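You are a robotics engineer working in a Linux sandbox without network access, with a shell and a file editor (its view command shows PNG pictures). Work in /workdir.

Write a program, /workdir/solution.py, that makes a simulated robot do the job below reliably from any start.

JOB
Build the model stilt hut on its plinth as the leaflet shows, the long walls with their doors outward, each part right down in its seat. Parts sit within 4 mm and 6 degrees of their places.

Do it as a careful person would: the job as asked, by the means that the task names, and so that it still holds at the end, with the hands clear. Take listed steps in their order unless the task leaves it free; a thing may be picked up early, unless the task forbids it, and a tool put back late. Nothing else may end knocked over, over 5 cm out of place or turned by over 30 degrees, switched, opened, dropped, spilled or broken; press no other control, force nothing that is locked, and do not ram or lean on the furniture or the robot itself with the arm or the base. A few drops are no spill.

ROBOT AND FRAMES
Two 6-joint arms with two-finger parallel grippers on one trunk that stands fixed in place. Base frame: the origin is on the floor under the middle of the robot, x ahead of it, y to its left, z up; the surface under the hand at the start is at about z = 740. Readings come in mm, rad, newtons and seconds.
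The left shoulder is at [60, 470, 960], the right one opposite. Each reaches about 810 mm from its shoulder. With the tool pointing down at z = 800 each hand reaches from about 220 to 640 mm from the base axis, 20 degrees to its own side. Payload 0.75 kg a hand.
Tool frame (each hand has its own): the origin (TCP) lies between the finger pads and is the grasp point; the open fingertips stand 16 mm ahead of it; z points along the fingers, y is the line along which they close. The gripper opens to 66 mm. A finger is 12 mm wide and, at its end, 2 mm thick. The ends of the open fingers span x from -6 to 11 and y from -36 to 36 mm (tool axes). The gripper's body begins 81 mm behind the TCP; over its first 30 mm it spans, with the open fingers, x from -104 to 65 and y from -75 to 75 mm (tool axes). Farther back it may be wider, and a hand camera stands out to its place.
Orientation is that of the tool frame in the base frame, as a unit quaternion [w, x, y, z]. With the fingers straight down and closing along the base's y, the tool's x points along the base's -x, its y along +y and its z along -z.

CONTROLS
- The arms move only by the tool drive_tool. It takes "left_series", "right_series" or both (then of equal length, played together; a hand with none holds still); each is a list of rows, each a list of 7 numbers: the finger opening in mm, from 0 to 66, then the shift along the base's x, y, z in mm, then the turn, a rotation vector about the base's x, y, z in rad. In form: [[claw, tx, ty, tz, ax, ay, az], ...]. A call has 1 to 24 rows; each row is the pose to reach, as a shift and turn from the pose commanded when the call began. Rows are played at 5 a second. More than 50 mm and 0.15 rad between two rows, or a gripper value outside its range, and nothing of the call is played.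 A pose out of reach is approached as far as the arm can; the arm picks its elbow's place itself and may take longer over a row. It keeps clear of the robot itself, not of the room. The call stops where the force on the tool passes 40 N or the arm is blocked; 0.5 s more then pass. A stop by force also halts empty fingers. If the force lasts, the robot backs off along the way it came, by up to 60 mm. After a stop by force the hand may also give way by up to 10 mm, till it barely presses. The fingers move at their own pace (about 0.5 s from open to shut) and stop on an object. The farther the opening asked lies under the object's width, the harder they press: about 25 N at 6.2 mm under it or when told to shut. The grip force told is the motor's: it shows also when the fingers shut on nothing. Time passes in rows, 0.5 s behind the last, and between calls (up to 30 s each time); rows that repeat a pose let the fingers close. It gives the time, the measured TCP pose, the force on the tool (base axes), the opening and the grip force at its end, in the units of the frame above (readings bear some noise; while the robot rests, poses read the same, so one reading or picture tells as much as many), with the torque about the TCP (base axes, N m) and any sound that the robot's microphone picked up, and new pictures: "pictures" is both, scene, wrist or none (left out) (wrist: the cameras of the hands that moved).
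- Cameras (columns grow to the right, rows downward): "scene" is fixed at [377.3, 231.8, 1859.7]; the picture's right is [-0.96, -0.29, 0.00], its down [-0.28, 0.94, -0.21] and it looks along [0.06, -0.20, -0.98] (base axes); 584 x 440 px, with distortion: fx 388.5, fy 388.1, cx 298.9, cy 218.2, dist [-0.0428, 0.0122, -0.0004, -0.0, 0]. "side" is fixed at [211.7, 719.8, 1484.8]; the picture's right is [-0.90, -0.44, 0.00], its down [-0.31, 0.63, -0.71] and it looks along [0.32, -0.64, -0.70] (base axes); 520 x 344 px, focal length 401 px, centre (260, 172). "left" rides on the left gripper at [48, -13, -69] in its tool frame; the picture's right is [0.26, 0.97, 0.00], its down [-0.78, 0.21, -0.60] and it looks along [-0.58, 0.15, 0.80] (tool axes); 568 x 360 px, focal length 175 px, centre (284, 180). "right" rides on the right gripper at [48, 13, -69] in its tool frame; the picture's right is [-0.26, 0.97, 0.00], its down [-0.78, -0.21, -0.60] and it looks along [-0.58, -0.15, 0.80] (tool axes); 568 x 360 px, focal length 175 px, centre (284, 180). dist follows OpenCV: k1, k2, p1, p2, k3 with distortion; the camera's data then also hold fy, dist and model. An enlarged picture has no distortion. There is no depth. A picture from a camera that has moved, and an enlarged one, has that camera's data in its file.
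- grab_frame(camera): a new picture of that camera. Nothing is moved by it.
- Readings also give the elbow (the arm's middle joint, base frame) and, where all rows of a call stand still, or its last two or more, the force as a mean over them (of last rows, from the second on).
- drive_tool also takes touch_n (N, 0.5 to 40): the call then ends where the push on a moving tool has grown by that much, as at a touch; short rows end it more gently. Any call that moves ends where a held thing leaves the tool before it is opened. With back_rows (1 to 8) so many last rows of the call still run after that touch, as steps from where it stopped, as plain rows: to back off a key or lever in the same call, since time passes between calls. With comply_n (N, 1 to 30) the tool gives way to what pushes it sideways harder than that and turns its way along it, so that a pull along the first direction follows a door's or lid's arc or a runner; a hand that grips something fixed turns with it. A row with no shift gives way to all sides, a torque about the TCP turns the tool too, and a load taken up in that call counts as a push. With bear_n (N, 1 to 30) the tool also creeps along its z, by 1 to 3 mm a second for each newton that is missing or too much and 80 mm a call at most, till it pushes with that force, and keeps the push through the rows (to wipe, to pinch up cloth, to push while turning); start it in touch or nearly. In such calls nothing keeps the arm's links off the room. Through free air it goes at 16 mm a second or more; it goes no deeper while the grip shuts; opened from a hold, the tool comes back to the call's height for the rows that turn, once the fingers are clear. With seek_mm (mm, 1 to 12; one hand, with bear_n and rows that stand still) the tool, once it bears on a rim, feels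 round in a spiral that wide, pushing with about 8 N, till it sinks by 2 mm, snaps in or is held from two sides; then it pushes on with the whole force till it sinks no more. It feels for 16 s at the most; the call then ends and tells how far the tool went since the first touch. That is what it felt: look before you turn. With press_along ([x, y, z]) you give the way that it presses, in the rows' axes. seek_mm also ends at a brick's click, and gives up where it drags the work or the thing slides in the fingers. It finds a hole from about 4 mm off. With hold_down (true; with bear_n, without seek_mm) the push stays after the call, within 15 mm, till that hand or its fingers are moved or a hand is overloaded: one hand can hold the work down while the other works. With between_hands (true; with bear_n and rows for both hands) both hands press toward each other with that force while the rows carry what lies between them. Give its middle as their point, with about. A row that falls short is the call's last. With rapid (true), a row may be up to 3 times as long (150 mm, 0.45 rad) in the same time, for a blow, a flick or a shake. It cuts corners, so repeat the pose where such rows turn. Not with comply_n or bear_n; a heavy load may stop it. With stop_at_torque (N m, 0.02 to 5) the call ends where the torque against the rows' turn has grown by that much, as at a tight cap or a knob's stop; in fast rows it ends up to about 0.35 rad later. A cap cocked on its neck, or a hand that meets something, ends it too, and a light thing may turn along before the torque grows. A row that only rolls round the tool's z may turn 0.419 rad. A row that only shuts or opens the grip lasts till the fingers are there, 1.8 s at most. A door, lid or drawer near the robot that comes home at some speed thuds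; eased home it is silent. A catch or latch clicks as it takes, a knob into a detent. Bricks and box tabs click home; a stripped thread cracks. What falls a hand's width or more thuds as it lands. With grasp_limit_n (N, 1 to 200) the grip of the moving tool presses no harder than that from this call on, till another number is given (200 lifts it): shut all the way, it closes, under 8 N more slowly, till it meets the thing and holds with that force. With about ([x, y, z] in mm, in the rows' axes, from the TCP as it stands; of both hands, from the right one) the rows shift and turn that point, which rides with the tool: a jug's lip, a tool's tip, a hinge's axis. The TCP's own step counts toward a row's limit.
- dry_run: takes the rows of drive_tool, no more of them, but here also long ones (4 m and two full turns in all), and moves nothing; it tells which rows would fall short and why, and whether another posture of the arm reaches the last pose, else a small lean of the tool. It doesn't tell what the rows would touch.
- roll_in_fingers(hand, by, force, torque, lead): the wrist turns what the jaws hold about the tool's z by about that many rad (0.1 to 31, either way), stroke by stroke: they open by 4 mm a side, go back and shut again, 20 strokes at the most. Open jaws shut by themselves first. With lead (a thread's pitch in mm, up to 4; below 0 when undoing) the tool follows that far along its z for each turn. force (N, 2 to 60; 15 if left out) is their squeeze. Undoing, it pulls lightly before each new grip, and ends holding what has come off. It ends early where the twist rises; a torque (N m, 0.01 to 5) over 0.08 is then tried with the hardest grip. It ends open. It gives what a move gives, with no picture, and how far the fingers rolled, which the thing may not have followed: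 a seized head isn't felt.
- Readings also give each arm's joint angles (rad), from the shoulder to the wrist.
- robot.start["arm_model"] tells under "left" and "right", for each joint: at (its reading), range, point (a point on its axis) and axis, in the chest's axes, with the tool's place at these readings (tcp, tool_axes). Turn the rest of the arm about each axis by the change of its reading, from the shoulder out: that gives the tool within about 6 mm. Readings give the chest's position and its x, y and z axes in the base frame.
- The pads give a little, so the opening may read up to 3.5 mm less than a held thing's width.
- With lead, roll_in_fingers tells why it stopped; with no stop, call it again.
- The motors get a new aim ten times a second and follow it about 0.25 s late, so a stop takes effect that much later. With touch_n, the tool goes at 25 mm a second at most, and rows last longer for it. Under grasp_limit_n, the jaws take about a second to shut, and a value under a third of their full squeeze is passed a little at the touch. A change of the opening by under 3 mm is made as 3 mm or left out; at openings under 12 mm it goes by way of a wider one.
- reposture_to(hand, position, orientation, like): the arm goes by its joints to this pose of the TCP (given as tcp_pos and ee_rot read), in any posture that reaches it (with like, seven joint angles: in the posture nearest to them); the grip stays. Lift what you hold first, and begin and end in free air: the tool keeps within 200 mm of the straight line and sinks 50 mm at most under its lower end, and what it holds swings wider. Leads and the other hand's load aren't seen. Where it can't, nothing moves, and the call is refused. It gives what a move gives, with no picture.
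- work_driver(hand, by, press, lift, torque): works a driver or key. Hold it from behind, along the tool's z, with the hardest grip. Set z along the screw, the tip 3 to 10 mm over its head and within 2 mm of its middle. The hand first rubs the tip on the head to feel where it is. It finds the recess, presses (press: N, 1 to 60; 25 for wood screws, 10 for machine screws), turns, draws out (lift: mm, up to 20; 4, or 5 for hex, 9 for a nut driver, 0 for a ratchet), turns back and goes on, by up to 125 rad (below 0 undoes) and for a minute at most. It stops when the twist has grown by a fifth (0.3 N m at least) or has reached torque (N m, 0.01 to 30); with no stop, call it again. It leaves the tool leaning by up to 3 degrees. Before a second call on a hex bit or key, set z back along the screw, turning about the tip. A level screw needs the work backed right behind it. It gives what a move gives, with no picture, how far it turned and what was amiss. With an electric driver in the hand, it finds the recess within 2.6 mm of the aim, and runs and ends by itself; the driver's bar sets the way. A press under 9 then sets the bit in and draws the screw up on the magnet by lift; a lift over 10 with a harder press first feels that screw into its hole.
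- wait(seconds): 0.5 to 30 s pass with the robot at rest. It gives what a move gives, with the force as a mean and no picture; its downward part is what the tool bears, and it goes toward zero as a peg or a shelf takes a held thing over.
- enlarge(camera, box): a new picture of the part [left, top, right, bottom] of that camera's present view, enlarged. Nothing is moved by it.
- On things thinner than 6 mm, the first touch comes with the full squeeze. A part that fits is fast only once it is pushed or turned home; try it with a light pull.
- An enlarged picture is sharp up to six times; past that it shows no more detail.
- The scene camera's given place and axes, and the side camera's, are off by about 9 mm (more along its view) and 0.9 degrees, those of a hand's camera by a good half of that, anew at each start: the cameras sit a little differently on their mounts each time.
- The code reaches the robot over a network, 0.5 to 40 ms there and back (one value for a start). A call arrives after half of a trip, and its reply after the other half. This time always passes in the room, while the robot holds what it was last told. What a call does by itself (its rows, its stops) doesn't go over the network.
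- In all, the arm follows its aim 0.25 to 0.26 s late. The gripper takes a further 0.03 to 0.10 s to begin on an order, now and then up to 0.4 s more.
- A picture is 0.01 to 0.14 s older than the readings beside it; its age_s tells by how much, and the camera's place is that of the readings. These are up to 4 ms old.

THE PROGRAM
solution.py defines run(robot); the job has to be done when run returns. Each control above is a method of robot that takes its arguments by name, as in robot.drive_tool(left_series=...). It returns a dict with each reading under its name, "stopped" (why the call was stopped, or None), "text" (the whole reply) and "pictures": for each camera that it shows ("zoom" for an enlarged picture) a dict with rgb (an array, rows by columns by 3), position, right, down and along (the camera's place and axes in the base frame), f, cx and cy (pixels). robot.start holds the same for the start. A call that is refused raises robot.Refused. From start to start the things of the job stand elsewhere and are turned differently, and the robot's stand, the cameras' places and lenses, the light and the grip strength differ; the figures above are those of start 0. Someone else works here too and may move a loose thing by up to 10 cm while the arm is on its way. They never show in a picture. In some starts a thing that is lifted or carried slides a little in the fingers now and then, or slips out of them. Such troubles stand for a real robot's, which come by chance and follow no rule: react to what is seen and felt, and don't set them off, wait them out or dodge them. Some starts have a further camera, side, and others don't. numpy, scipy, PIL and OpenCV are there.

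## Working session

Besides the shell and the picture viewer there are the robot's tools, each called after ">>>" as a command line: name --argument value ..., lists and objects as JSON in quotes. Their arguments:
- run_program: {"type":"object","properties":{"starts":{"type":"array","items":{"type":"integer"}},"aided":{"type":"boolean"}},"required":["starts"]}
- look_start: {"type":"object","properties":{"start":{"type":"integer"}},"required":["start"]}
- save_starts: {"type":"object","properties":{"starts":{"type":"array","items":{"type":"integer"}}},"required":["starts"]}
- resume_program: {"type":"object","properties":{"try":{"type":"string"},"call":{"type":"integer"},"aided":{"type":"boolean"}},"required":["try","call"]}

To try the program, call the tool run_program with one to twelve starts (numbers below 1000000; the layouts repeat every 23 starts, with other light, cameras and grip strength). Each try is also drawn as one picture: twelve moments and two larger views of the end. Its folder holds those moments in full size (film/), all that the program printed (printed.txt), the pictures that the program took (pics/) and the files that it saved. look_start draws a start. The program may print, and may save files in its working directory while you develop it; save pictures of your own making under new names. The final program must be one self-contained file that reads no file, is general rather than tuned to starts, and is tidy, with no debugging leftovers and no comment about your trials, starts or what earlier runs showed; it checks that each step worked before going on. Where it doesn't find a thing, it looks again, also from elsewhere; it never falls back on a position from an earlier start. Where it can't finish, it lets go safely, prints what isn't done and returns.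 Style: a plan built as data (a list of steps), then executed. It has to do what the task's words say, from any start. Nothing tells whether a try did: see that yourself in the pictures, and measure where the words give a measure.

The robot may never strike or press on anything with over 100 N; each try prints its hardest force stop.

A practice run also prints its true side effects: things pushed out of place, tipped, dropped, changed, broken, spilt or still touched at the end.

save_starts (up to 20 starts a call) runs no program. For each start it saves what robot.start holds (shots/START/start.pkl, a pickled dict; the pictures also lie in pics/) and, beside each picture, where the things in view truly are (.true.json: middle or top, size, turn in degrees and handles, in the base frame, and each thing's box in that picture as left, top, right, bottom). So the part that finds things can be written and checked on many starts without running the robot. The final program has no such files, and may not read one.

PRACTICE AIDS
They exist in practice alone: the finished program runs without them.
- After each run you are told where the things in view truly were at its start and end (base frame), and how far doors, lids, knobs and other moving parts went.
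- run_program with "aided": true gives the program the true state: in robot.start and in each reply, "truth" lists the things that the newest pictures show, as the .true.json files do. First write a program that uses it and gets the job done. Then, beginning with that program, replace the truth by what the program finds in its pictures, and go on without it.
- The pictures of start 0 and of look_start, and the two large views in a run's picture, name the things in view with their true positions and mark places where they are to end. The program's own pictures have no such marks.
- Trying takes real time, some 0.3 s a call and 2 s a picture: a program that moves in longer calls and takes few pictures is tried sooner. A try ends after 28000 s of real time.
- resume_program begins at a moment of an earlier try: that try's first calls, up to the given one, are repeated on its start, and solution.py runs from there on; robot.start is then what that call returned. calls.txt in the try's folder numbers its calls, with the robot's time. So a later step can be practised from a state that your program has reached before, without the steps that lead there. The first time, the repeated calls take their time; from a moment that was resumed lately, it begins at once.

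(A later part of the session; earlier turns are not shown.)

```bash
cd /workdir; wc -l dev/m*.py; cat dev/m11_build.py
```

```text
   288 dev/m10_choose.py
   377 dev/m11_build.py
   132 dev/m1_math.py
   115 dev/m2_solid.py
   209 dev/m3_kit.py
   289 dev/m4_vision.py
   207 dev/m5_find.py
   250 dev/m6_arm.py
   242 dev/m7_site.py
   213 dev/m8_plan.py
   395 dev/m9_hand.py
  2717 total
from m10_choose import *
# ---------------------------------------------------------------- the job

TOUR = [((380, 300, 960), -30, 0, 0), ((420, 120, 950), -45, 25, 80), ((470, 200, 960), 0, 30, -100),
        ((400, 60, 950), -80, 30, 0), ((450, 250, 950), -20, 20, 160)]
SEARCH = [((480, 260, 960), 0, 0, 0), ((480, 260, 960), -90, 0, 0), ((400, 330, 960), 90, 0, 0), ((330, 230, 1000), -40, 0, 180),
          ((470, 60, 1000), -60, 25, 90)]
TALLEST = TABLE_Z + 125


class Builder:
    def __init__(self, robot):
        self.site = Site(robot)
        self.hands = [Hand(self.site, name) for name in ("left", "right")]
        self.planner, self.stages = Planner(self.site, self.hands), leaflet_stages()
        self.seats, self.hauled = [seat for stage in self.stages for seat in stage], np.eye(4)
        self.laid = self.vain_searches = 0

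    def use(self, hand):
        for other in self.hands:
            if other is not hand:
                other.park()
        return hand

    @property
    def loose(self):
        return [part for part in self.site.named(*KIT) if part.parent is not self.site.plinth]

    # ---- finding out where things are

    def survey(self):
        for hand in self.hands:
            hand.repost(hand.joints(hand.parking))
        self.site.things.clear()
        self.site.first_survey()
        return True

    def calibrate(self, hand):
        self.use(hand).travel(hand.aimed((400, 330, 1000), -20, 0, 0))
        sightings = 0
        for opening in (30, WIDEST):
            hand.set_opening(opening)
            self.site.sight_fingers(hand)
        for view in TOUR:
            hand.travel(hand.aimed(*view))
            sightings += self.site.sight_room(hand)
        return sightings >= 3

    def go_to_see(self, part):
        """Takes a hand to where its camera has a good and new view of a part; tells which, if any."""
        def worth(option):
            hand, tool = option
            camera = Frame(tool @ hand.camera.local)
            shown = Outline(Shot(self.site.lenses[hand.name], camera), [part], self.site.things).weight.sum()
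            return shown * min(norm(camera.world[:3, 3] - hand.camera.world[:3, 3]), 70)

        top = np.r_[part.middle[:2], max(part.corners[:, 2].max() + 30, TALLEST)]
        hand, tool = max(self.planner.pointings(top, (0, 40, 90, 150), 50, 10), key=worth, default=(None, None))
        if hand:
            self.use(hand).travel(tool, 50)
        return hand

    def examine(self):
        """Takes a close look at the doubtful parts and forgets those that aren't there."""
        for part in [part for part in self.loose if not part.sure]:
            hand = self.go_to_see(part)
            note("== examine", part.name, part.world[:3, 3])  # dev
            if hand and not hand.behold(part, part.middle, 5.0):
                note("  refuted")  # dev
                self.site.forget(part)
                self.site.refuted.append(part)

    def take_stock(self):
        """Brings the map up to date: from above and then, for what that doesn't show, with the hands' cameras."""
        site = self.site
        self.use(None)
        tints = site.panorama("scene", site.scene)
        site.follow_plinth(tints)
        site.check(tints)
        site.suspects = [thing for thing in site.suspects if thing.parent is site.plinth]
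        for _ in range(3):
            site.complete(tints)
            refuted = len(site.refuted)
            self.examine()
            if len(site.refuted) == refuted:
                break
        for hand, view in itertools.product(self.hands, SEARCH) if self.vain_searches < 3 else ():
            if not site.whole:
                tool = hand.aimed(*view)
                self.use(hand).travel(lifted(hand, tool, max(hand.intrusion(hand.relief(), tool[None], 12, WIDEST)[0] + 30, 0)), WIDEST)
                note("== search", hand.name, view)  # dev
                if site.sight_room(hand):
                    site.complete(site.panorama(hand.name, Frame(hand.camera.world)), hand.fingers)
                    self.examine()
        site.refuted.clear()
        self.vain_searches = 0 if site.whole else self.vain_searches + 1

    def empty_hands(self):
        for hand in self.hands:
            hand.set_squeeze(FIRM)
            hand.relax()
            if hand.held:
                hand.feel_down(self.planner.refuge(hand))
            elif hand.opening < hand.width - 2:
                hand.set_opening(hand.width + 8)

    def regroup(self):
        self.empty_hands()
        self.take_stock()

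    def find_parts(self):
        self.take_stock()
        return True

    # ---- moving the plinth

    @property
    def origin(self):
        """Where the plinth would stand had the robot not moved it."""
        return self.site.plinth.world @ inverse(self.hauled)

    def clearances(self, rooms, but=()):
        """Carries that take loose parts out of these rooms."""
        parts = [part for part in self.loose if part.parent is None and part not in but and any(common_area(part, room) for room in rooms)]
        parts.sort(key=lambda part: min(norm(part.middle - room.middle) for room in rooms))
        return (self.planner.aside(part, rooms) for part in parts)

    def drag(self, haul):
        hand, thing, (point, shift), plinth = self.use(haul.hand), haul.part, haul.place, self.site.plinth
        note("== HAUL", hand.name, "cost", haul.cost, "tilt", lean_of(-haul.grasp) / DEG, point, shift, plinth.world[:3, 3], yaw_of(plinth.world) / DEG)  # dev
        hand.close_on(thing, haul.grasp, haul.width, 7.0 if thing is plinth else overlap(thing, thing.world @ haul.grasp))
        origin, before, grip_at = self.origin, plinth.world, hand.hand.world[:3, 3]
        try:
            hand.haul(shift)
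        finally:
            plinth.local = dragged(before, point, (hand.hand.world[:3, 3] - grip_at) * (1, 1, 0))
            self.hauled = inverse(origin) @ plinth.world
        hand.let_go(thing)
        self.take_stock()
        self.hauled = inverse(origin) @ plinth.world
        note("  hauled", gap_between(self.origin, plinth.world) * [1, 1, 1, 57, 57, 57])  # dev

    def draw_plinth_near(self):
        haul = self.planner.nearer(self.origin, self.in_order(self.stages))
        if np.isinf(haul.cost):
            return True
        carries = list(self.clearances(self.planner.swept(*haul.place)))
        if not carries:
            self.drag(haul)
        elif np.isfinite(cheapest(carries).cost):
            self.make(cheapest(carries))
        else:
            raise Trouble("there is no room to draw the plinth nearer")
        return False

    def lay_ready(self):
        """Moves a part early if the hut would later be in the way of taking it or passing it on; tells whether none is left."""
        for seat, parts, things, cost in self.planner.awkward_seats(self.in_order(self.stages))[:4 * (self.laid < 5)]:
            at_once, by_plinth = (cheapest(carries) for carries in zip(*(self.planner.ready(seat, part, things) for part in parts)))
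            note("== ready", seat.label, cost, at_once.cost, by_plinth.cost)  # dev
            if min(at_once.cost, by_plinth.cost + RELAY_COST) < cost - 1:
                self.laid += 1
                if at_once.cost > by_plinth.cost + RELAY_COST:
                    self.make(by_plinth)
                    at_once = self.planner.ready(seat, by_plinth.part, things)[0]
                if np.isfinite(at_once.cost):
                    self.make(at_once)
                return False
        return True

    def return_plinth(self):
        if in_place(self.origin, self.site.plinth.world, 0.94):
            return True
        haul = self.planner.homeward(self.origin, self.seats[-1].part)
        if np.isinf(haul.cost):
            raise Trouble("the plinth can't be taken back")
        self.drag(haul)
        return False

    # ---- seating parts

    def guided(self, seat, variant):
        """A seat's place, shifted and turned as the parts that guide it are seen to stand."""
        if not seat.guides:
            return self.site.plinth.world @ variant
        given = np.array([(x, y, variant[2, 3] + seat.depth) for _, (x, y) in seat.guides])
        seen = np.array([apply(guide.part.local @ inverse(guide.part.home), point) for (guide, _), point in zip(seat.guides, given)])
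        turn = rot_z(math.asin(np.cross(unit(given[1] - given[0]), unit(seen[1] - seen[0]))[2]))
        return self.site.plinth.world @ pose((seen.mean(0) - turn @ given.mean(0)) * (1, 1, 0), turn) @ variant

    def insert(self, hand, seat, variant):
        """Sinks the held part into its seat, as deep as the fingers have room for, and lets go once it is seen to be in."""
        part, opening = hand.held, Opening(seat)
        feet = np.array([apply(inverse(variant), (x, y, variant[2, 3])) for _, (x, y) in seat.guides] or [(0, 0, 0)])
        mouth = lambda: raised(self.guided(seat, variant), seat.depth)
        for _ in range(5):
            hand.bring(mouth())
            tool = hand.holding(self.guided(seat, variant))[None]
            (cost,), (lift,) = rate_tools(hand, hand.relief(), tool, np.array([hand.width + 5]), seat.depth + 8, seat.spare, 0.4)
            if np.isinf(cost):
                raise Trouble(f"there is no room to seat the {seat.label} as it is held")
            hand.align(mouth, feet, 0.8)
            hand.set_squeeze(SOFT if seat.tippy else FIRM)
            place, stop = self.guided(seat, variant), opening.inside if seat.tippy else lift
            felt = hand.peck(place, feet, opening)
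            if felt < opening.inside + 1.5 and not seat.tippy:
                felt = hand.sink(raised(place @ pose(opening.likeliest()), lift), feet, 1.5 * (lift == 0)) + lift
            hand.check_hold((0.3, 0.5), (2, 4))
            seen = apply(inverse(self.guided(seat, variant)) @ part.world, feet)
            note("  rests", felt, "seen", (seen - feet).round(1).tolist(), "lift", lift)  # dev
            if max(felt, seen[:, 2].max()) < max(stop + 2, 0.45 * seat.depth):
                break
            hand.rise(seat.depth - felt + 10)
            hand.set_squeeze(FIRM)
        else:
            raise Trouble(f"the {seat.label} doesn't go in")
        if stop > lift:
            hand.sink(raised(place @ pose(opening.likeliest()), lift + 0.5), feet, 0.0, seat.push)
        hand.release()
        part.parent, part.local, part.home, seat.part = self.site.plinth, variant, variant, part
        self.settle(hand, seat)

    def burdens(self, seat):
        """The filled seats whose parts are guided by this one's or lie over it."""
        return [other for other in self.seats if other.part and (
            seat in dict(other.guides) or other.place[2, 3] > seat.place[2, 3] and common_area(seat.part, other.part) > 400)]

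    def unseat(self, seat):
        """Takes the part of a seat, and those on it, for loose ones again."""
        while self.burdens(seat):
            self.unseat(self.burdens(seat)[0])
        seat.part.attach(None)
        seat.part.sure, seat.part = False, None

    def judge(self, hand, seat):
        """Looks at a seated part: how far it is off sideways and how far it stands proud, as shares of what may be."""
        part = seat.part
        part.local = part.home
        support = hand.look(part.middle, part, spread(0.7, 0.7, 1, 1), spread(1, 1.5, 6, 4), spread(5, 8, 8, 10))
        off = abs(twist_between(part.home, part.local)) / (2.2, 2.2, 1.8, 3 * DEG, 3 * DEG, 3 * DEG)
        off[5] *= part.name != "stilt"
        note("  seated", support, twist_between(part.home, part.local) * [1, 1, 1, 57, 57, 57])  # dev
        return (off[[0, 1, 5]].max(), off[2:5].max()) if support > 0.45 else (np.inf, np.inf)

    def settle(self, hand, seat):
        """Makes sure, from a second side if in doubt, that a part is right down in its seat; presses it home or takes it for loose."""
        part = seat.part
        for leniency, second in ((1.0, False), (1.2, True), (1.4, False), (1.6, True)):
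            if second:
                hand = self.go_to_see(part) or hand
            sideways, proud = self.judge(hand, seat)
            if max(sideways, proud) < leniency:
                return
            if leniency == 1.2 and sideways < 1.6 and not seat.tippy:
                top = apply(part.world, (0, 0, seat.top))
                for hand, tool in self.planner.pointings(top + 5 * UP, (0,), 0, 20)[:1]:
                    self.use(hand).press(part, inverse(part.world) @ raised(tool, -5))
        self.unseat(seat)
        raise Trouble(f"the {seat.label} isn't right in its seat")

    def follow_up(self):
        """Sees to the things that a look has found amiss."""
        site = self.site
        if any(thing.parent is not site.plinth for thing in site.suspects if thing in site.things):
            note("== suspects", [thing.name for thing in site.suspects])  # dev
            self.take_stock()
        for seat in self.seats[::-1]:
            if seat.part in site.suspects and not self.burdens(seat):
                note("== suspect", seat.label)  # dev
                hand = self.go_to_see(seat.part)
                if hand:
                    self.settle(hand, seat)
        site.suspects.clear()

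    def in_order(self, stages):
        """The empty seats of these steps of the leaflet, the farther ones of each first."""
        return [seat for stage in stages for seat in sorted(stage, key=lambda seat: -(self.site.plinth.world @ seat.place)[0, 3]) if not seat.part]

    def next_carry(self):
        """The carry that best furthers the leaflet's first unfinished step; what lies on other things goes first."""
        planner, loose = self.planner, self.loose
        seats = next(seats for stage in self.stages if (seats := self.in_order([stage])))
        fitting = lambda seat, parts: [part for part in parts if part.name == seat.kind]
        litter = [part for part in loose if part.parent is None and part.corners[:, 2].min() > TABLE_Z + 8
                  or common_area(part, self.site.plinth) > 150]
        litter.sort(key=lambda part: -part.middle[2])
        wanted = [part for seat in seats for part in fitting(seat, loose)]
        hemmed = [part for part in wanted if not planner.takes(part, STANDING, self.hands[0].relief(part), False)]
        around = lambda parts: [Body("room", CLEARING, upright(*part.middle[:2], TABLE_Z)) for part in parts]
        options = itertools.chain(
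            (planner.toward(seat, litter) for seat in seats if len(litter) == 1 and fitting(seat, litter)),
            (planner.aside(part) for part in litter),
            (planner.toward(seat, fitting(seat, loose)) for seat in seats),
            self.clearances(around(hemmed), wanted), self.clearances([HANDOVER] + around(wanted), wanted))
        return next((carry for carry in options if np.isfinite(carry.cost)), NO_CARRY)

    def make(self, carry):
        hand = self.use(carry.hand)
        note("==", carry.seat.label if carry.seat else "RELAY " + carry.part.name, hand.name, "cost", carry.cost, "tilt", lean_of(-carry.grasp) / DEG, "at", carry.grasp[:3, 3], "" if np.allclose(carry.grasp, carry.entry) else "LEANED", "t", max(h.reply["t"] for h in self.hands))  # dev
        hand.pick(carry.part, carry.grasp, carry.entry, carry.width)
        if carry.seat:
            self.insert(hand, carry.seat, carry.place)
        else:
            hand.put_down(carry.place)

    def build(self, count):
        """Makes one carry toward having so many parts in their seats; tells whether they are."""
        seated = lambda: sum(seat.part is not None for seat in self.seats) >= count
        if not seated():
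            carry = self.next_carry()
            if carry.hand:
                self.make(carry)
            elif self.draw_plinth_near():
                raise Trouble(f"no part can be brought to the place of the {self.in_order(self.stages)[0].label}")
        self.follow_up()
        return seated()

    def inspect(self):
        """Looks once more at all that lies on top; tells whether the hut is whole."""
        if not self.build(len(self.seats)):
            return False
        for seat in self.seats:
            if not self.burdens(seat):
                hand = self.go_to_see(seat.part)
                note("== inspect", seat.label)  # dev
                if hand:
                    self.settle(hand, seat)
        return True

    def finish(self):
        self.empty_hands()
        self.use(None)
        return True


Step = collections.namedtuple("Step", "title act arguments")


def make_plan(builder):
    """The steps of the job; each one's act tells whether it is done, and is repeated till it is."""
    plan = [Step("look over the table", builder.survey, ())]
    plan += [Step(f"find out where the {hand.name} hand truly is", builder.calibrate, (hand,)) for hand in builder.hands]
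    plan += [Step("find all the parts", builder.find_parts, ()), Step("draw the plinth within reach", builder.draw_plinth_near, ()),
             Step("lay awkward parts ready", builder.lay_ready, ())]
    plan += [Step(f"seat part {i + 1} ({seat.kind})", builder.build, (i + 1,)) for i, seat in enumerate(builder.seats)]
    return plan + [Step("put the plinth back", builder.return_plinth, ()), Step("inspect the hut", builder.inspect, ()),
                   Step("take the hands clear", builder.finish, ())]


def carry_out(builder, step):
    """Repeats a step till it is done, regrouping after any trouble; tells whether it got done."""
    troubles, shaken = 0, False
    for _ in range(30):
        try:
            if shaken:
                builder.regroup()
            shaken, builder.planner.whim = False, 0.3 * troubles
            if step.act(*step.arguments):
                return True
        except (Trouble, builder.site.robot.Refused) as trouble:
            print(f"{step.title}: {trouble}")
            note("TROUBLE", trouble)  # dev
            troubles, shaken = troubles + 1, bool(builder.site.named("plinth"))
            if troubles > 8:
                break
    return False


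def run(robot):
    builder = Builder(robot)
    plan = make_plan(builder)
    for i, step in enumerate(plan):
        if not carry_out(builder, step):
            carry_out(builder, plan[-1])
            print("Not done:", "; ".join(left.title for left in plan[i:-1] or plan[-1:]))
            return
    print("The hut is built.")
```

```bash
cd /workdir; cat dev/m9_hand.py
```

```text
from m8_plan import *
# ---------------------------------------------------------------- what one hand can do

FIRM, SOFT = 200, 1
DROOP = 16.0


def eased(first, last, rows):
    """So many steps between two sets of joint angles, shorter ones at both ends."""
    steps = np.minimum(np.minimum(np.arange(1, rows + 3), np.arange(rows + 2, 0, -1)), 3)
    return list(first + np.outer(np.cumsum(steps) / steps.sum(), last - first))


def overlap(part, tool):
    """How far the fingertips reach down past the top of a part."""
    return part.corners[:, 2].max() - placed_fingers(tool[None], [20])[0, :, 2].min()


class Opening:
    """Where a seat's opening may truly be, sideways of where it is seen, given the tries that have missed it."""

    GUESSES = np.array([(x, y, 0) for x in range(-9, 10) for y in range(-9, 10)]) / 3

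    def __init__(self, seat):
        self.gates, self.push, self.inside = seat.gates, seat.push, seat.gates[-1][0] - 3.2
        self.odds = (1 + np.square(self.GUESSES).sum(1) / 4) ** -3

    def passes(self, offsets, play):
        return 1 / (1 + np.square((self.GUESSES - offsets[..., None, :])[..., :2] / play).sum(-1) ** 2)

    def likeliest(self):
        return self.GUESSES[(math.prod(self.passes(self.GUESSES, play) for _, play in self.gates) @ self.odds).argmax()]

    def missed(self, offset, height):
        """Takes in that a try at an offset has ended at a height; tells whether one of the gates accounts for that."""
        if height > self.gates[0][0] + 3:
            return False
        for level, play in self.gates:
            through = height < level - 2.2 and level > self.gates[-1][0]
            self.odds *= 0.1 + (self.passes(offset, play) if through else 1 - self.passes(offset, play))
            if not through:
                return True


class Hand(Arm):
    def __init__(self, site, name):
        super().__init__(site.robot, name)
        self.site, self.held, self.squeeze = site, None, FIRM
        self.parking = self.aimed((80, 250, 1080), -85, 0, 0)

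    def aimed(self, position, heading, tilt, roll):
        """A tool pose given for the left hand, in degrees, mirrored for the right one."""
        s = self.side
        return pose(np.multiply(position, (1, s, 1)), rot_z(s * heading * DEG) @ rot_y(math.pi - tilt * DEG) @ rot_z(s * roll * DEG))

    def relief(self, *without):
        return Relief([thing for thing in self.site.things if thing is not self.held and thing not in without] + [PLATFORM])

    def intrusion(self, relief, tools, margin, opening=0.0, droop=1.0):
        """By how much the hand and what it holds, which may slide down by so much, would have to rise to be clear at each pose."""
        need = hand_lift(relief, self, tools, np.full(len(tools), max(self.width, opening)), margin)
        if self.held:
            need = np.maximum(need, relief.lift(placed(tools @ self.held.local, self.held.shape.start), margin, droop))
        return need

    # ---- moving

    def send(self, commands, **options):
        stopped = super().send(commands, **options)
        if self.held and self.width < 3:
            part, self.held = self.held, None
            self.site.forget(part)
            raise Trouble(f"the {part.name} has slipped out of the fingers")
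        return stopped

    def crossing(self, first, last):
        tools = [self.kinematics.forward(q) for q in np.linspace(first, last, 9)]
        gaps = np.array([gap_between(a, b) for a, b in zip(tools, tools[1:])])
        pace = max(np.linalg.norm(gaps[:, :3], axis=1).max() / 42, np.linalg.norm(gaps[:, 3:], axis=1).max() / 0.125)
        return eased(first, last, math.ceil(8 * pace))

    def route(self, goal, opening):
        """Joint angles that lead up, and those that lead across and down to a pose, no higher than it takes to clear everything."""
        relief, ends = self.relief(), (self.hand.world, goal)
        for level in np.arange(min(end[2, 3] for end in ends), 1150, 12):
            rises = [np.linspace(0, h, math.ceil(h / 14) + 1) for h in (max(level - end[2, 3], 0) for end in ends)]
            up, down = (np.array([lifted(self, end, h) for h in rise]) for end, rise in zip(ends, rises))
            first, last = (np.clip(self.joints(leg), LOWEST, HIGHEST) for leg in (up, down))
            across = self.crossing(first[-1], last[-1])
            tools = np.array([self.truth.tool(q) for q in np.linspace(first[-1], last[-1], 2 * len(across))])
            drawn_in = [tool for tool in down if norm(tool[:2, 3] - goal[:2, 3]) > 2]
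            if (self.intrusion(relief, tools, 12, opening, DROOP).max() < -8
                    and (not drawn_in or self.intrusion(relief, np.array(drawn_in), 2, opening).max() < 0)):
                return [*first[1:], *first[1:][-1:]], [*across, *last[1:][-1:], *last[-2::-1]]
        raise Trouble("there is no free way for the hand")

    def travel(self, goal, opening=None):
        """Goes to a pose over all that stands in between; the fingers take a new opening once they are up."""
        opening = self.opening if opening is None else float(np.clip(opening, 0, WIDEST))
        (up, onward), self.bias = self.route(goal, opening), np.eye(4)
        if up and opening != self.opening:
            self.unhindered(self.follow(up))
            up = []
        self.opening = opening
        self.unhindered(self.follow(up + onward, hold=1))
        if self.astray:
            self.repost(self.commanded)

    def unhindered(self, stopped):
        if stopped:
            raise Trouble(f"the {self.name} hand was stopped on its way")

    def move(self, goal, pace=5.0, learn=True):
        """Moves the tool along a straight line, by so many mm a row."""
        start = self.hand.world
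        gap = gap_between(start, goal)
        count = math.ceil(max(norm(gap[:3]) / pace, norm(gap[3:]) / 0.05, 0.1))
        self.unhindered(self.follow([self.joints(blend(start, goal, (i + 1) / count)) for i in range(count)], learn))

    def rise(self, height):
        self.move(lifted(self, self.hand.world, height), learn=False)

    def care(self, points):
        """How much each shift and turn of the tool matters when these points of it have to meet their places."""
        return 1 / np.array([0.4, 0.4, 1.2, 0.7 * DEG, 0.7 * DEG, min(0.8 * DEG, 0.8 / (norm(points[0] - points[-1]) + 1))])

    def miss(self, goal, points):
        return np.linalg.norm((apply(goal, points) - apply(self.hand.world, points))[:, :2], axis=1).max()

    def hover(self, goal, points, within, tries=4):
        """Creeps down to a pose till some points of the tool lie near enough to their places sideways."""
        while tries > 0:
            above = self.hand.world[2, 3] - goal[2, 3]
            if self.miss(goal, points) < within and -1.5 < above < 1.5:
                return
            self.unhindered(self.creep(raised(goal, 0.45 * above * (above > 5)), points.mean(0), self.care(points)))
            tries -= above < 5 or self.hand.world[2, 3] - goal[2, 3] > 0.85 * above
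            note("  hover", self.miss(goal, points), self.hand.world[2, 3] - goal[2, 3])  # dev

    def lower(self, goal, points, past=0.0, push=6.5):
        """Goes down in short steps to a pose or so far past it; tells how far above it the hand has come to rest."""
        above = aim = self.hand.world[2, 3] - goal[2, 3]
        for _ in range(30):
            if above < 0.7 - past or above - aim >= push or aim <= -past - 3.5:
                break
            before, aim = above, max(min(aim, above) - 3.0, min(-past, aim - 1.5))
            stopped = self.creep(raised(goal, aim), points.mean(0), self.care(points) * (1, 1, 2, 1, 1, 1), learn=False)
            above = self.hand.world[2, 3] - goal[2, 3]
            note("  lower", aim, apply(self.hand.world, points.mean(0)) - apply(goal, points.mean(0)), gap_between(goal, self.hand.world)[3:] / DEG, np.array(self.reply[self.name + "_contact_force"]), stopped)  # dev
            if stopped:
                break
            if above > before + 1:
                aim = above
        return above

    def haul(self, shift):
        """Drags what the fingers hold across the table, leading the soft joints by the pull that it takes."""
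        start, way, pull = self.hand.world, unit(shift), 3 * unit(shift)
        for _ in range(int(norm(shift) / 2) + 20):
            done = (self.hand.world[:3, 3] - start[:3, 3]) @ way
            if done > norm(shift) - 1.5 or norm(pull) > 22 or self.width < 3:
                break
            goal = shifted(start, min(done + 4, norm(shift)) * way)
            q = self.joints(goal)
            lead = self.slack.leads(q, np.sign(self.joints(shifted(goal, way)) - q), 0.0)
            self.unhindered(self.send([q + lead + pull @ self.kinematics.jacobian(q)[:3] / STIFFNESS] * 2))
            pull += np.clip(0.25 * (goal[:3, 3] - self.hand.world[:3, 3]), -1, 1)
            note("  haul", done, pull, gap_between(goal, self.hand.world) * [1, 1, 1, 57, 57, 57], self.width, np.array(self.reply[self.name + "_contact_force"]))  # dev
        self.relax()

    def relax(self):
        """Stops pushing on what the hand touches."""
        self.send([self.q + self.slack.leads(self.q, np.zeros(6), self.commanded - self.q)])

    def set_opening(self, opening):
        self.opening = float(np.clip(opening, 0, WIDEST))
        self.send([self.commanded] * 2)

    def set_squeeze(self, newtons):
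        if newtons != self.squeeze:
            self.squeeze = newtons
            self.send([self.commanded] * 4, grasp_limit_n=newtons)

    def park(self):
        if norm(self.hand.world[:3, 3] - self.parking[:3, 3]) > 60:
            self.travel(self.parking)

    # ---- looking

    def look(self, point, sought, *doubts):
        """Corrects the poses of the hand, of the things near a point and, within the first doubt that will do, of the sought one.

        Tells how well the sought one's edges agree, and notes other things whose edges don't."""
        site = self.site
        shots = [site.hand_shot(self), site.hand_shot(self, point, 2.2)]
        known = [thing for thing in site.things if thing.name != "leaflet" and thing is not sought
                 and norm(thing.middle - point) < 170 + thing.shape.radius]
        others, given = site.things + self.fingers + [site.table], {thing: thing.local for thing in known + [sought]}
        free = {self.hand: spread(1.2, 0.3)}
        for thing in known:
            if thing.parent is None:
                free[thing] = planar(thing, 1.0, 0.3) if thing is site.plinth else planar(thing, 2.0, 2.0)
            elif thing is not self.held:
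                thing.local, free[thing] = thing.home, spread(0.5, 0.5, 0.3, 0.6)
        if known:
            Fit([(shots[0], known)], free, others).settle((6,))
        best = (-1.0,)
        for doubt in doubts:
            sought.local = given[sought]
            alone = Fit([(shot, [sought]) for shot in shots], {sought: doubt}, others, 3.0)
            support = alone.search((4.0, 2.0), 400, 200).settle((5, 3)).support(sought)[0]
            note("  alone", support, twist_between(given[sought], sought.local) * [1, 1, 1, 57, 57, 57])  # dev
            if support > best[0] + 0.06:
                best = support, sought.local, doubt
            if support > 0.9:
                break
        sought.local = given[sought]
        fit = Fit([(shot, known + [sought]) for shot in shots], {**free, sought: best[2]}, others)
        sought.local = best[1]
        support = fit.settle((4, 3)).support(sought)[0]
        vote = hue_vote(shots[1], sought, others)
        support *= vote > -0.65
        show("look", fit)  # dev
        note("  each", [(t.name, t.parent is site.plinth, round(float(s), 2), int(n)) for t in known for s, n in [fit.support(t)] if n > 10 and s < 0.65])  # dev
        amiss = [thing for thing in known for share, count in [fit.support(thing)] if count > 40 and share < 0.35]
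        site.suspects += [thing for thing in amiss if thing not in site.suspects]
        for thing in amiss + [sought] * int(support < 0.45):
            thing.local = given[thing]
        seen, sought.doubt = self.hand.local, fit.covariance(sought)
        if fit.support(*known, sought)[0] > 0.55:
            self.truth.learn(self.q, self.camera.world, fit.covariance(self.hand) + spread(0.7, 0.15))
            self.bias = inverse(self.truth.tool(self.q)) @ seen
        self.update()
        note("  look", sought.name, np.array(fit.support(sought)), "vote", vote, "all", np.array(fit.support(*known)), "bias", twist_between(np.eye(4), self.bias) * [1, 1, 1, 57, 57, 57], "sd", np.sqrt(np.diag(fit.covariance(sought))) * [1, 1, 1, 57, 57, 57])  # dev
        return support

    def behold(self, part, point, doubt):
        """Looks at a part that rests somewhere and may be so far off its pose, or askew; tells whether it is there."""
        level, askew = planar(part, doubt, 1.2 * doubt), planar(part, doubt, 1.2 * doubt, 0.7 * doubt, 1.3 * doubt)
        if part.parent is not None:
            level, askew = spread(0.7, 0.7), spread(0.7, 0.7, 0.3, doubt)
        part.sure = self.look(point, part, level, askew) > 0.55
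        part.home = part.local
        return part.sure

    def plain_view(self, tool):
        """A pose near this one in which the held part stands out well against what lies behind it."""
        part, site = self.held, self.site
        tools = np.array([lifted(self, shifted(tool, (x, y, 0)), z) for z in (0, 25) for x in (0, -24, 24) for y in (0, -24, 24)])
        fair = np.isfinite(strain(self, tools)) & (self.intrusion(self.relief(), tools, 7) < 0)
        shot = Shot(site.lenses[self.name], self.camera)
        outline = Outline(shot, [part], self.fingers)
        pixels = np.vstack([outline.pixel + step * outline.across for step in (-7, -3, 3, 7)])
        best = np.inf, tools[0]
        for option in tools[fair] if len(pixels) else ():
            shot.frame = Frame(option @ self.camera.local)
            behind = Hits(shot, [thing for thing in site.things if thing is not part], pixels).material
            alike = (behind != UNKNOWN) & (abs(PALETTE[behind] - PALETTE[part.shape.solids[0].material]).max(1) < 40)
            best = min(best, (alike.mean() + 0.0005 * norm(option[:3, 3] - tool[:3, 3]), option), key=lambda item: item[0])
        return best[1]

    # ---- taking and putting

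    def free_opening(self, relief, tool, width, most):
        """The widest opening up to so much over a width at which the fingers keep clear at a pose."""
        for extra in np.arange(most, 5, -2.0):
            opening = min(width + extra, WIDEST)
            if relief.lift(placed_fingers(tool[None], [opening]), 3, 0.0)[0] < 0:
                return opening
        return min(width + 5, WIDEST)

    def close_on(self, thing, entry, width, over):
        """Comes down from so far above a tool pose, given in a thing's frame, and shuts the fingers on so much of a width."""
        relief, pads = self.relief(thing), PAD_MIDDLE[None]
        opening = self.free_opening(relief, thing.world @ entry, width, 21)
        self.travel(lifted(self, thing.world @ entry, over + 22), opening)
        for doubt, height in ((5.0, over + 6), (1.5, min(over, 7))):
            if not self.behold(thing, apply(thing.world @ entry, PAD_MIDDLE), doubt):
                raise Trouble(f"the {thing.name} isn't where it was")
            if np.isinf(rate_tools(self, self.relief(thing), (thing.world @ entry)[None], np.array([width + 7]), 20, 2.5, 0.4)[0][0]):
                raise Trouble(f"there is no room to take the {thing.name} this way")
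            self.hover(raised(thing.world @ entry, height), pads, 1.5)
        if self.lower(thing.world @ entry, pads) > 3:
            raise Trouble(f"the fingers don't get down to the {thing.name}")
        self.set_opening(0)
        note("  gripped", self.width, width, twist_between(thing.world @ entry, self.hand.world))  # dev
        if not -4.5 < self.width - width < 2.5:
            self.set_opening(opening)
            raise Trouble(f"the fingers don't hold the {thing.name}")

    def pick(self, part, grasp, entry, width):
        self.close_on(part, entry, width, overlap(part, part.world @ entry))
        off = twist_between(part.world @ entry, self.hand.world) * (1, 0, 1, 0, 1, 0)
        self.held, part.parent, part.local = part, self.hand, inverse(grasp @ nudge(off))
        part.doubt = self.play(0.7, 1.5, 0.3, 0.6) * (1 if np.allclose(grasp, entry) else 6)
        part.was = part.local  # dev
        self.rise(20)

    def play(self, shift, turn, across=0.1, askew=0.2):
        """The covariance of the held part's pose if it slides and turns so much between the pads."""
        sizes = [shift, across, shift, askew * DEG, turn * DEG, askew * DEG]
        return carried(np.diag(np.square(sizes)), inverse(self.held.local) @ pose(PAD_MIDDLE))

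    def holding(self, place):
        """The tool pose that puts the held part at a place."""
        return place @ inverse(self.held.local)

    def see_hold(self, *plays):
        """Finds how the part sits in the fingers now, having moved there by any of so many mm and degrees; tells whether it could."""
        part = self.held
        doubts = [part.doubt + self.play(*play) for play in plays]
        seen = self.look(apply(part.world, part.shape.middle * (1, 1, 0.3)), part, *doubts) > 0.45
        note("  in hand", twist_between(part.was, part.local) * [1, 1, 1, 57, 57, 57])  # dev
        return seen

    def check_hold(self, *plays):
        if not self.see_hold(*plays):
            raise Trouble(f"the {self.held.name} doesn't sit in the fingers as it should")
        if self.site.plinth in self.site.suspects:
            raise Trouble("the plinth isn't where it was")

    def bring(self, place):
        """Carries the held part to over a place and looks how it sits in the fingers."""
        self.travel(self.plain_view(lifted(self, self.holding(place), 16)))
        self.check_hold((0.1, 0.2), (4, 10))

    def align(self, aim, feet, within):
        """Brings these points of the held part just over their places, in the pose that aim tells as the pictures show it."""
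        self.move(lifted(self, self.holding(aim()), 12))
        self.hover(self.holding(raised(aim(), 6)), apply(self.held.local, feet), 2 * within, 2)
        self.check_hold((0.05, 0.1, 0.03, 0.05), (3, 6))
        self.hover(self.holding(raised(aim(), 2.2)), apply(self.held.local, feet), within)

    def sink(self, place, feet, past=0.0, push=6.5):
        """Lowers the held part to a place; tells how far above it it has come to rest."""
        return self.lower(self.holding(place), apply(self.held.local, feet), past, push)

    def peck(self, place, feet, opening):
        """Tries the held part on a seat, each time where its opening most likely is; tells how far above the place it ends."""
        part, inside = self.held, opening.inside
        for attempt in range(6):
            aim = place @ pose(opening.likeliest())
            if attempt:
                self.rise(2.5)
                self.hover(self.holding(raised(aim, max(height + 2.2, inside + 5))), apply(part.local, feet), 0.6, 3)
            height = self.sink(raised(aim, inside), feet, 0.0, opening.push) + inside
            offset = (apply(inverse(place) @ part.world, feet) - feet).mean(0)
            note("  peck", opening.likeliest()[:2], offset, height)  # dev
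            if height < inside + 1.5 or not opening.missed(offset, height):
                break
        return height

    def release(self):
        part = self.held
        self.relax()
        self.held = None
        part.attach(None)
        self.let_go(part)

    def let_go(self, part):
        self.set_opening(self.free_opening(self.relief(part), self.hand.world, self.width + 0.5, 17))
        self.set_squeeze(FIRM)
        self.rise(overlap(part, self.hand.world) + 8)

    def put_down(self, place):
        part, middle = self.held, self.held.shape.middle[None]
        self.bring(place)
        self.align(lambda: place, middle, 2.5)
        above = self.sink(place, middle, 1.5)
        note("  rests", above)  # dev
        self.release()
        part.local = place
        if not self.behold(part, part.middle, 3.0):
            raise Trouble(f"the {part.name} hasn't stayed where it was put")

    def feel_down(self, place):
        """Puts the held part down by touch, where it may not be seen well."""
        part = self.held
        self.travel(lifted(self, self.holding(place), 45))
        self.see_hold((0.5, 1), (4, 10), (10, 25, 1, 3))
        self.move(lifted(self, self.holding(place), 25))
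        self.sink(place, part.shape.middle[None], 10.0)
        self.release()
        part.local, part.sure = place, False

    def press(self, part, touch):
        """Pushes a part down to its home with the shut fingertips; touch is their pose in its frame."""
        self.travel(lifted(self, part.world @ touch, 25), 0.0)
        self.look(apply(part.world @ touch, TIP), part, spread(0.7, 0.7, 1, 1))
        self.hover(raised(part.world @ touch, 3), TIP[None], 1.2)
        rise = apply(part.local @ touch, TIP)[2] - apply(part.home @ touch, TIP)[2]
        above = self.lower(raised(part.world @ touch, -rise), TIP[None], 1.0, 5.5)
        note("  pressed", rise, above)  # dev
        self.rise(20)
        self.set_opening(30)
```

```bash
cd /workdir; ls runs/045_start69 | head -30; grep -n "front deck" runs/045_start69/log.txt | head; awk '/== front deck board/{f=1} f{print; n++} n>150{exit}' runs/045_start69/log.txt | cut -c1-260
```

```text
calls.jsonl
calls.txt
ck00.pkl
ck01.pkl
ck02.pkl
ck03.pkl
ck04.pkl
ck05.pkl
ck06.pkl
ck07.pkl
ck08.pkl
ck09.pkl
ck10.pkl
ck11.pkl
ck12.pkl
ck13.pkl
film
film.png
fits
log.txt
pics
printed.txt
solution.py
544:== front deck board left cost 3.89 tilt 23.0 at [-11.88   0.    18.8 ]  t 477.3
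617:TROUBLE the front deck board isn't right in its seat
746:TROUBLE no part can be brought to the place of the front deck board
799:TROUBLE no part can be brought to the place of the front deck board
853:TROUBLE no part can be brought to the place of the front deck board
857:TROUBLE no part can be brought to the place of the front deck board
861:TROUBLE no part can be brought to the place of the front deck board
865:TROUBLE no part can be brought to the place of the front deck board
869:TROUBLE no part can be brought to the place of the front deck board
== front deck board left cost 3.89 tilt 23.0 at [-11.88   0.    18.8 ]  t 477.3
  alone 0.97 [ 1.33  1.05  0.04  0.   -0.03  0.26]
  #67 look t428
  each []
  look deck [  0.99 396.48] vote 0.98 all [0. 0.] bias [ 0.14 -0.01  0.15  0.02  0.13 -0.01] sd [1.18 1.19 0.05 0.05 0.05 0.31]
  hover 1.23 6.94
  hover 1.28 2.12
  hover 1.38 -1.17
  alone 0.98 [ 0.22  0.19  0.    0.   -0.02 -0.01]
  #68 look t430
  each []
  look deck [  0.98 411.32] vote 0.98 all [0. 0.] bias [ 0.15 -0.02  0.06  0.09  0.21 -0.04] sd [0.94 0.94 0.05 0.05 0.05 0.31]
  hover 1.52 5.76
  hover 0.35 1.98
  hover 1.21 -0.32
  lower 3.68 [ 1.46 -1.    4.5 ] [-0.4  -0.88 -0.3 ] [-0.8  0.3  2.4] None
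  lower 0.68 [ 0.34 -0.33  0.94] [-0.15 -0.64 -0.28] [-2.3  0.3  3.1] None
  lower -0.82 [-0.07 -0.25 -0.39] [-0.11 -0.51 -0.32] [-2.5  0.5  3.3] None
  gripped 54.9 56.3 [ 0.41 -0.16  0.37  0.01 -0.01  0.  ]
  alone 0.8 [-0.07  0.04  0.21  0.2  -0.02  0.33]
  alone 0.81 [-0.08  0.04  0.21  0.19 -0.02  0.33]
  #69 look t443
  each []
  look deck [  0.8 299.4] vote 0.4 all [  0.87 228.36] bias [ 0.49 -0.18 -0.44  0.05 -0.03  0.15] sd [0.14 0.07 0.1  0.34 0.11 0.09]
  in hand [-0.07  0.04  0.22  0.15 -0.03  0.33]
  hover 1.78 1.96
  hover 0.8 -0.16
  alone 0.77 [ 0.03  0.02 -0.01 -0.01  0.02  0.01]
  alone 0.77 [ 0.07  0.02 -0.02 -0.02  0.04  0.01]
  #70 look t447
  each []
  look deck [  0.77 284.96] vote 0.07 all [  0.87 259.12] bias [ 0.38  0.31 -0.27  0.25 -0.22 -0.04] sd [0.11 0.05 0.09 0.28 0.1  0.07]
  in hand [-0.03  0.05  0.2   0.16 -0.01  0.34]
  hover 0.52 0.28
  lower 2.68 [ 0.56 -0.16  2.83] [-0.26  0.89 -0.26] [ 4.5 -2.4  2.9] None
  lower -0.0 [0.69 0.89 0.07] [ 0.02  0.91 -0.28] [ 2.7 -0.9  2.9] None
  peck [0. 0.] [-0.97  0.57 12.57] 12.54
  lower 1.01 [ 0.19 -0.17 -0.35] [-0.21  0.95 -0.26] [ 6.9 -3.5  6.8] None
  alone 0.85 [-0.05 -0.01  0.01  0.1  -0.08  0.03]
  alone 0.85 [-0.06 -0.01  0.02  0.11 -0.07  0.03]
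  #71 look t453
  each []
  look deck [  0.85 267.96] vote 0.19 all [  0.82 232.4 ] bias [ 0.41  0.19 -0.5   0.33 -0.1  -0.09] sd [0.15 0.06 0.13 0.28 0.13 0.09]
  in hand [-0.07  0.05  0.21  0.25 -0.07  0.38]
  rests 8.11 seen [[0.1, 0.1, 8.1], [0.0, -0.2, 8.5]] lift 8.53
  alone 0.42 [ 0.09 -4.45  2.83 -0.65 -1.53 -1.04]
  alone 0.59 [-0.73 -0.25 17.17  2.14 -4.75 -0.03]
  alone 0.78 [-0.95  1.73 23.68 -0.61  0.11 -1.61]
  #72 look t461
  each [('deck', True, 0.09, 128), ('beam', True, 0.31, 10)]
  look deck [  0.79 269.92] vote 0.29 all [  0.54 305.64] bias [ 0.48  0.57 -0.19  0.56 -0.17 -0.12] sd [0.42 0.47 0.43 0.6  0.25 0.21]
  seated 0.79 [-0.75  2.03 23.44  0.98 -0.39 -1.5 ]
  alone 0.05 [ 0.48  0.24 -0.35  0.18 -0.35  0.51]
  alone 0.12 [ 0.47 -0.33  5.47  2.64 -4.99  0.45]
  alone 0.26 [-6.15  6.67 -2.91 11.57 14.69  9.44]
  #73 look t469
  each [('stilt', True, 0.03, 32), ('deck', True, 0.15, 240), ('beam', True, 0.24, 27), ('beam', True, 0.09, 137)]
  look deck [  0.27 191.88] vote 0.89 all [  0.27 536.04] bias [0. 0. 0. 0. 0. 0.] sd [0.49 0.4  0.71 1.22 0.49 0.29]
  seated 0.27 [0. 0. 0. 0. 0. 0.]
  alone 0.06 [ 0.4  -0.02  0.7   0.37 -1.07  0.37]
  alone 0.1 [ 0.12 -0.03 13.63  3.72  0.79 -0.09]
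  alone 0.09 [ 3.93  3.24  6.9  -2.18 -3.67 -1.71]
  #74 look t470
  each [('stilt', True, 0.06, 17), ('deck', True, 0.16, 217), ('beam', True, 0.31, 27), ('beam', True, 0.05, 60)]
  look deck [  0.07 252.  ] vote 0.31 all [  0.28 399.24] bias [0. 0. 0. 0. 0. 0.] sd [0.48 0.39 0.55 0.7  0.54 0.32]
  seated 0.07 [0. 0. 0. 0. 0. 0.]
  alone 0.17 [ 0.07 -0.7  -0.16  0.09 -0.1  -0.62]
  alone 0.26 [  0.94   0.86 -14.21  -0.39  -6.1   -2.16]
  alone 0.39 [ 7.41 -3.03 -3.4   1.97 -0.93 -5.43]
  #75 look t478
  each [('plinth', False, 0.51, 219), ('deck', True, 0.12, 210), ('beam', True, 0.11, 40)]
  look deck [  0.39 224.88] vote 0.43 all [  0.32 491.36] bias [0. 0. 0. 0. 0. 0.] sd [0.63 0.33 0.69 1.84 0.78 0.23]
  seated 0.39 [0. 0. 0. 0. 0. 0.]
TROUBLE the front deck board isn't right in its seat
  plinth 1.48 [ 0.11 -1.16 -0.   -0.   -0.   -0.5 ]
  #76 review t491
== examine deck [505.08  45.46 825.79]
  alone 0.24 [ 5.58  7.54 -0.01 -0.   -0.   -1.43]
  alone 0.53 [ 8.13  9.11 -4.76 10.04 11.04 -3.8 ]
  #77 look t500
  each [('plinth', False, 0.05, 107), ('stilt', True, 0.0, 23), ('deck', True, 0.21, 146), ('beam', True, 0.13, 110), ('beam', True, 0.05, 140)]
  look deck [  0.53 278.24] vote 0.61 all [  0.11 531.68] bias [0. 0. 0. 0. 0. 0.] sd [0.8  0.79 0.67 0.71 0.43 0.27]
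  refuted
deck []
  #78 review t503
== search left ((480, 260, 960), 0, 0, 0)
  #79 room t513
room 7 0.41 [ 0.7  -1.66 -1.42  0.48  0.59 -0.64]
== search left ((480, 260, 960), -90, 0, 0)
  #80 room t519
room 7 0.62 [ 1.89 -0.2  -0.43 -0.04 -0.2  -0.06]
deck [(np.float64(1.14), 453, 219, 755, 164), (np.float64(1.09), 450, 219, 755, 164), (np.float64(0.95), 451, 219, 740, 0)]
  #81 review t531
== examine deck [451.28 219.04 740.  ]
  alone 0.63 [-25.26  -9.76  -0.     0.     0.    -3.54]
  alone 0.72 [ -2.71 -11.34  -5.37  -1.09   1.65  -3.82]
  #82 look t545
  each [('plinth', False, 0.09, 319), ('rack', False, 0.35, 262), ('stilt', True, 0.1, 18), ('deck', True, 0.61, 14), ('beam', True, 0.06, 81)]
  look deck [  0.73 173.68] vote 0.57 all [  0.35 891.2 ] bias [0. 0. 0. 0. 0. 0.] sd [1.6  0.82 1.62 2.43 2.61 0.48]
== RELAY wall right cost 3.66 tilt 0.0 at [ 2.   0.  27.8]  t 569.7
  alone 0.87 [ 0.61  0.82  0.01 -0.    0.   -0.3 ]
  alone 0.88 [-0.6   1.2   1.23  0.34  1.12 -0.5 ]
  #83 look t559
  each []
  look wall [  0.88 362.96] vote 0.9 all [  0.93 905.36] bias [ 0.79 -0.24 -0.21  0.08 -0.02 -0.  ] sd [0.74 0.74 0.05 0.05 0.05 0.23]
  hover 1.02 8.05
  hover 1.34 3.68
  hover 0.66 -0.58
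  alone 0.88 [-0.06  0.04  0.02 -0.    0.    0.04]
  alone 0.9 [-0.65 -0.03  0.7  -0.17  0.56 -0.03]
  #84 look t563
  each []
  look wall [  0.89 390.4 ] vote 0.92 all [  0.92 900.04] bias [ 0.75 -0.18 -0.16  0.02 -0.03 -0.05] sd [0.67 0.67 0.05 0.05 0.05 0.22]
  hover 0.36 21.34
  hover 0.27 9.59
  hover 0.51 4.11
  hover 0.55 0.37
  lower 4.37 [-0.22  0.01  3.66] [-0.03  0.51  0.19] [-1.   0.1  2.9] None
  lower 0.65 [-0.86 -0.86 -0.16] [-0.27  0.72  0.2 ] [-1.  -1.   3.2] None
  gripped 12.9 14.1 [ 0.84  0.2   0.26 -0.01  0.01 -0.  ]
  alone 0.89 [ 0.1  -0.15  0.16 -0.37 -0.12 -0.06]
  alone 0.89 [ 0.11 -0.15  0.16 -0.37 -0.12 -0.06]
  #85 look t580
  each []
  look wall [  0.88 299.04] vote 0.85 all [  0.81 242.96] bias [ 0.14 -0.08 -0.65  0.13  0.13  0.11] sd [0.18 0.23 0.16 0.24 0.19 0.16]
  in hand [ 0.09 -0.13  0.15 -0.34 -0.1  -0.08]
TROUBLE the plinth isn't where it was
  alone 0.87 [ 0.18  0.09 -0.17  0.04 -0.13  0.17]
  alone 0.87 [ 0.18  0.09 -0.17  0.04 -0.13  0.17]
  alone 0.87 [ 0.26  0.2  -0.16  0.13 -0.2   0.26]
  #86 look t595
  each []
  look wall [  0.87 293.64] vote 0.94 all [  0.9  165.36] bias [ 0.21  0.02 -0.16  0.05 -0.03  0.02] sd [0.19 0.19 0.17 0.2  0.2  0.14]
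  in hand [ 0.25 -0.07 -0.02 -0.3  -0.21  0.05]
  lower 22.48 [-0.13 -0.75 21.91] [-0.36 -0.1   0.05] [-3.2 -0.2  2.4] None
  lower 18.9 [-1.03 -0.96 18.44] [-0.41  0.3   0.14] [-2.7 -0.5  3.6] None
  lower 15.42 [-1.08 -0.85 14.35] [-0.4   0.34  0.15] [-1.1  0.8  3.1] None
  lower 11.34 [-0.59 -0.71 10.2 ] [-0.37  0.25  0.15] [-2.2  0.1  3.2] None
  lower 7.18 [-0.97 -0.72  5.81] [-0.39  0.39  0.17] [-3.3 -0.1  3.4] None
  lower 2.79 [-0.64 -0.79  1.34] [-0.38  0.41  0.17] [-2.8 -0.7  4.1] None
  lower -1.67 [ 0.75 -0.52 -0.28] [-0.29 -0.03  0.28] [ 0.7 -0.7 10.7] None
  lower -4.67 [ 0.83 -0.61 -0.36] [-0.26 -0.03  0.21] [-7.7 -1.5 17.2] None
  lower -7.67 [ 0.97 -0.68 -0.62] [-0.26 -0.05  0.21] [-10.7  -1.7  23.2] None
  plinth 1.71 [-0.15 -1.47 -0.   -0.01 -0.   -0.38]
  gone deck [462.34 215.33 734.45] -0.96
deck []
  #87 review t627
== examine wall [ 466.27 -408.4   740.  ]
  alone 0.85 [-1.73 -0.3   0.   -0.01 -0.   -0.07]
  alone 0.85 [-1.51 -0.4   0.16 -0.14 -0.26 -0.14]
  #88 look t639
```

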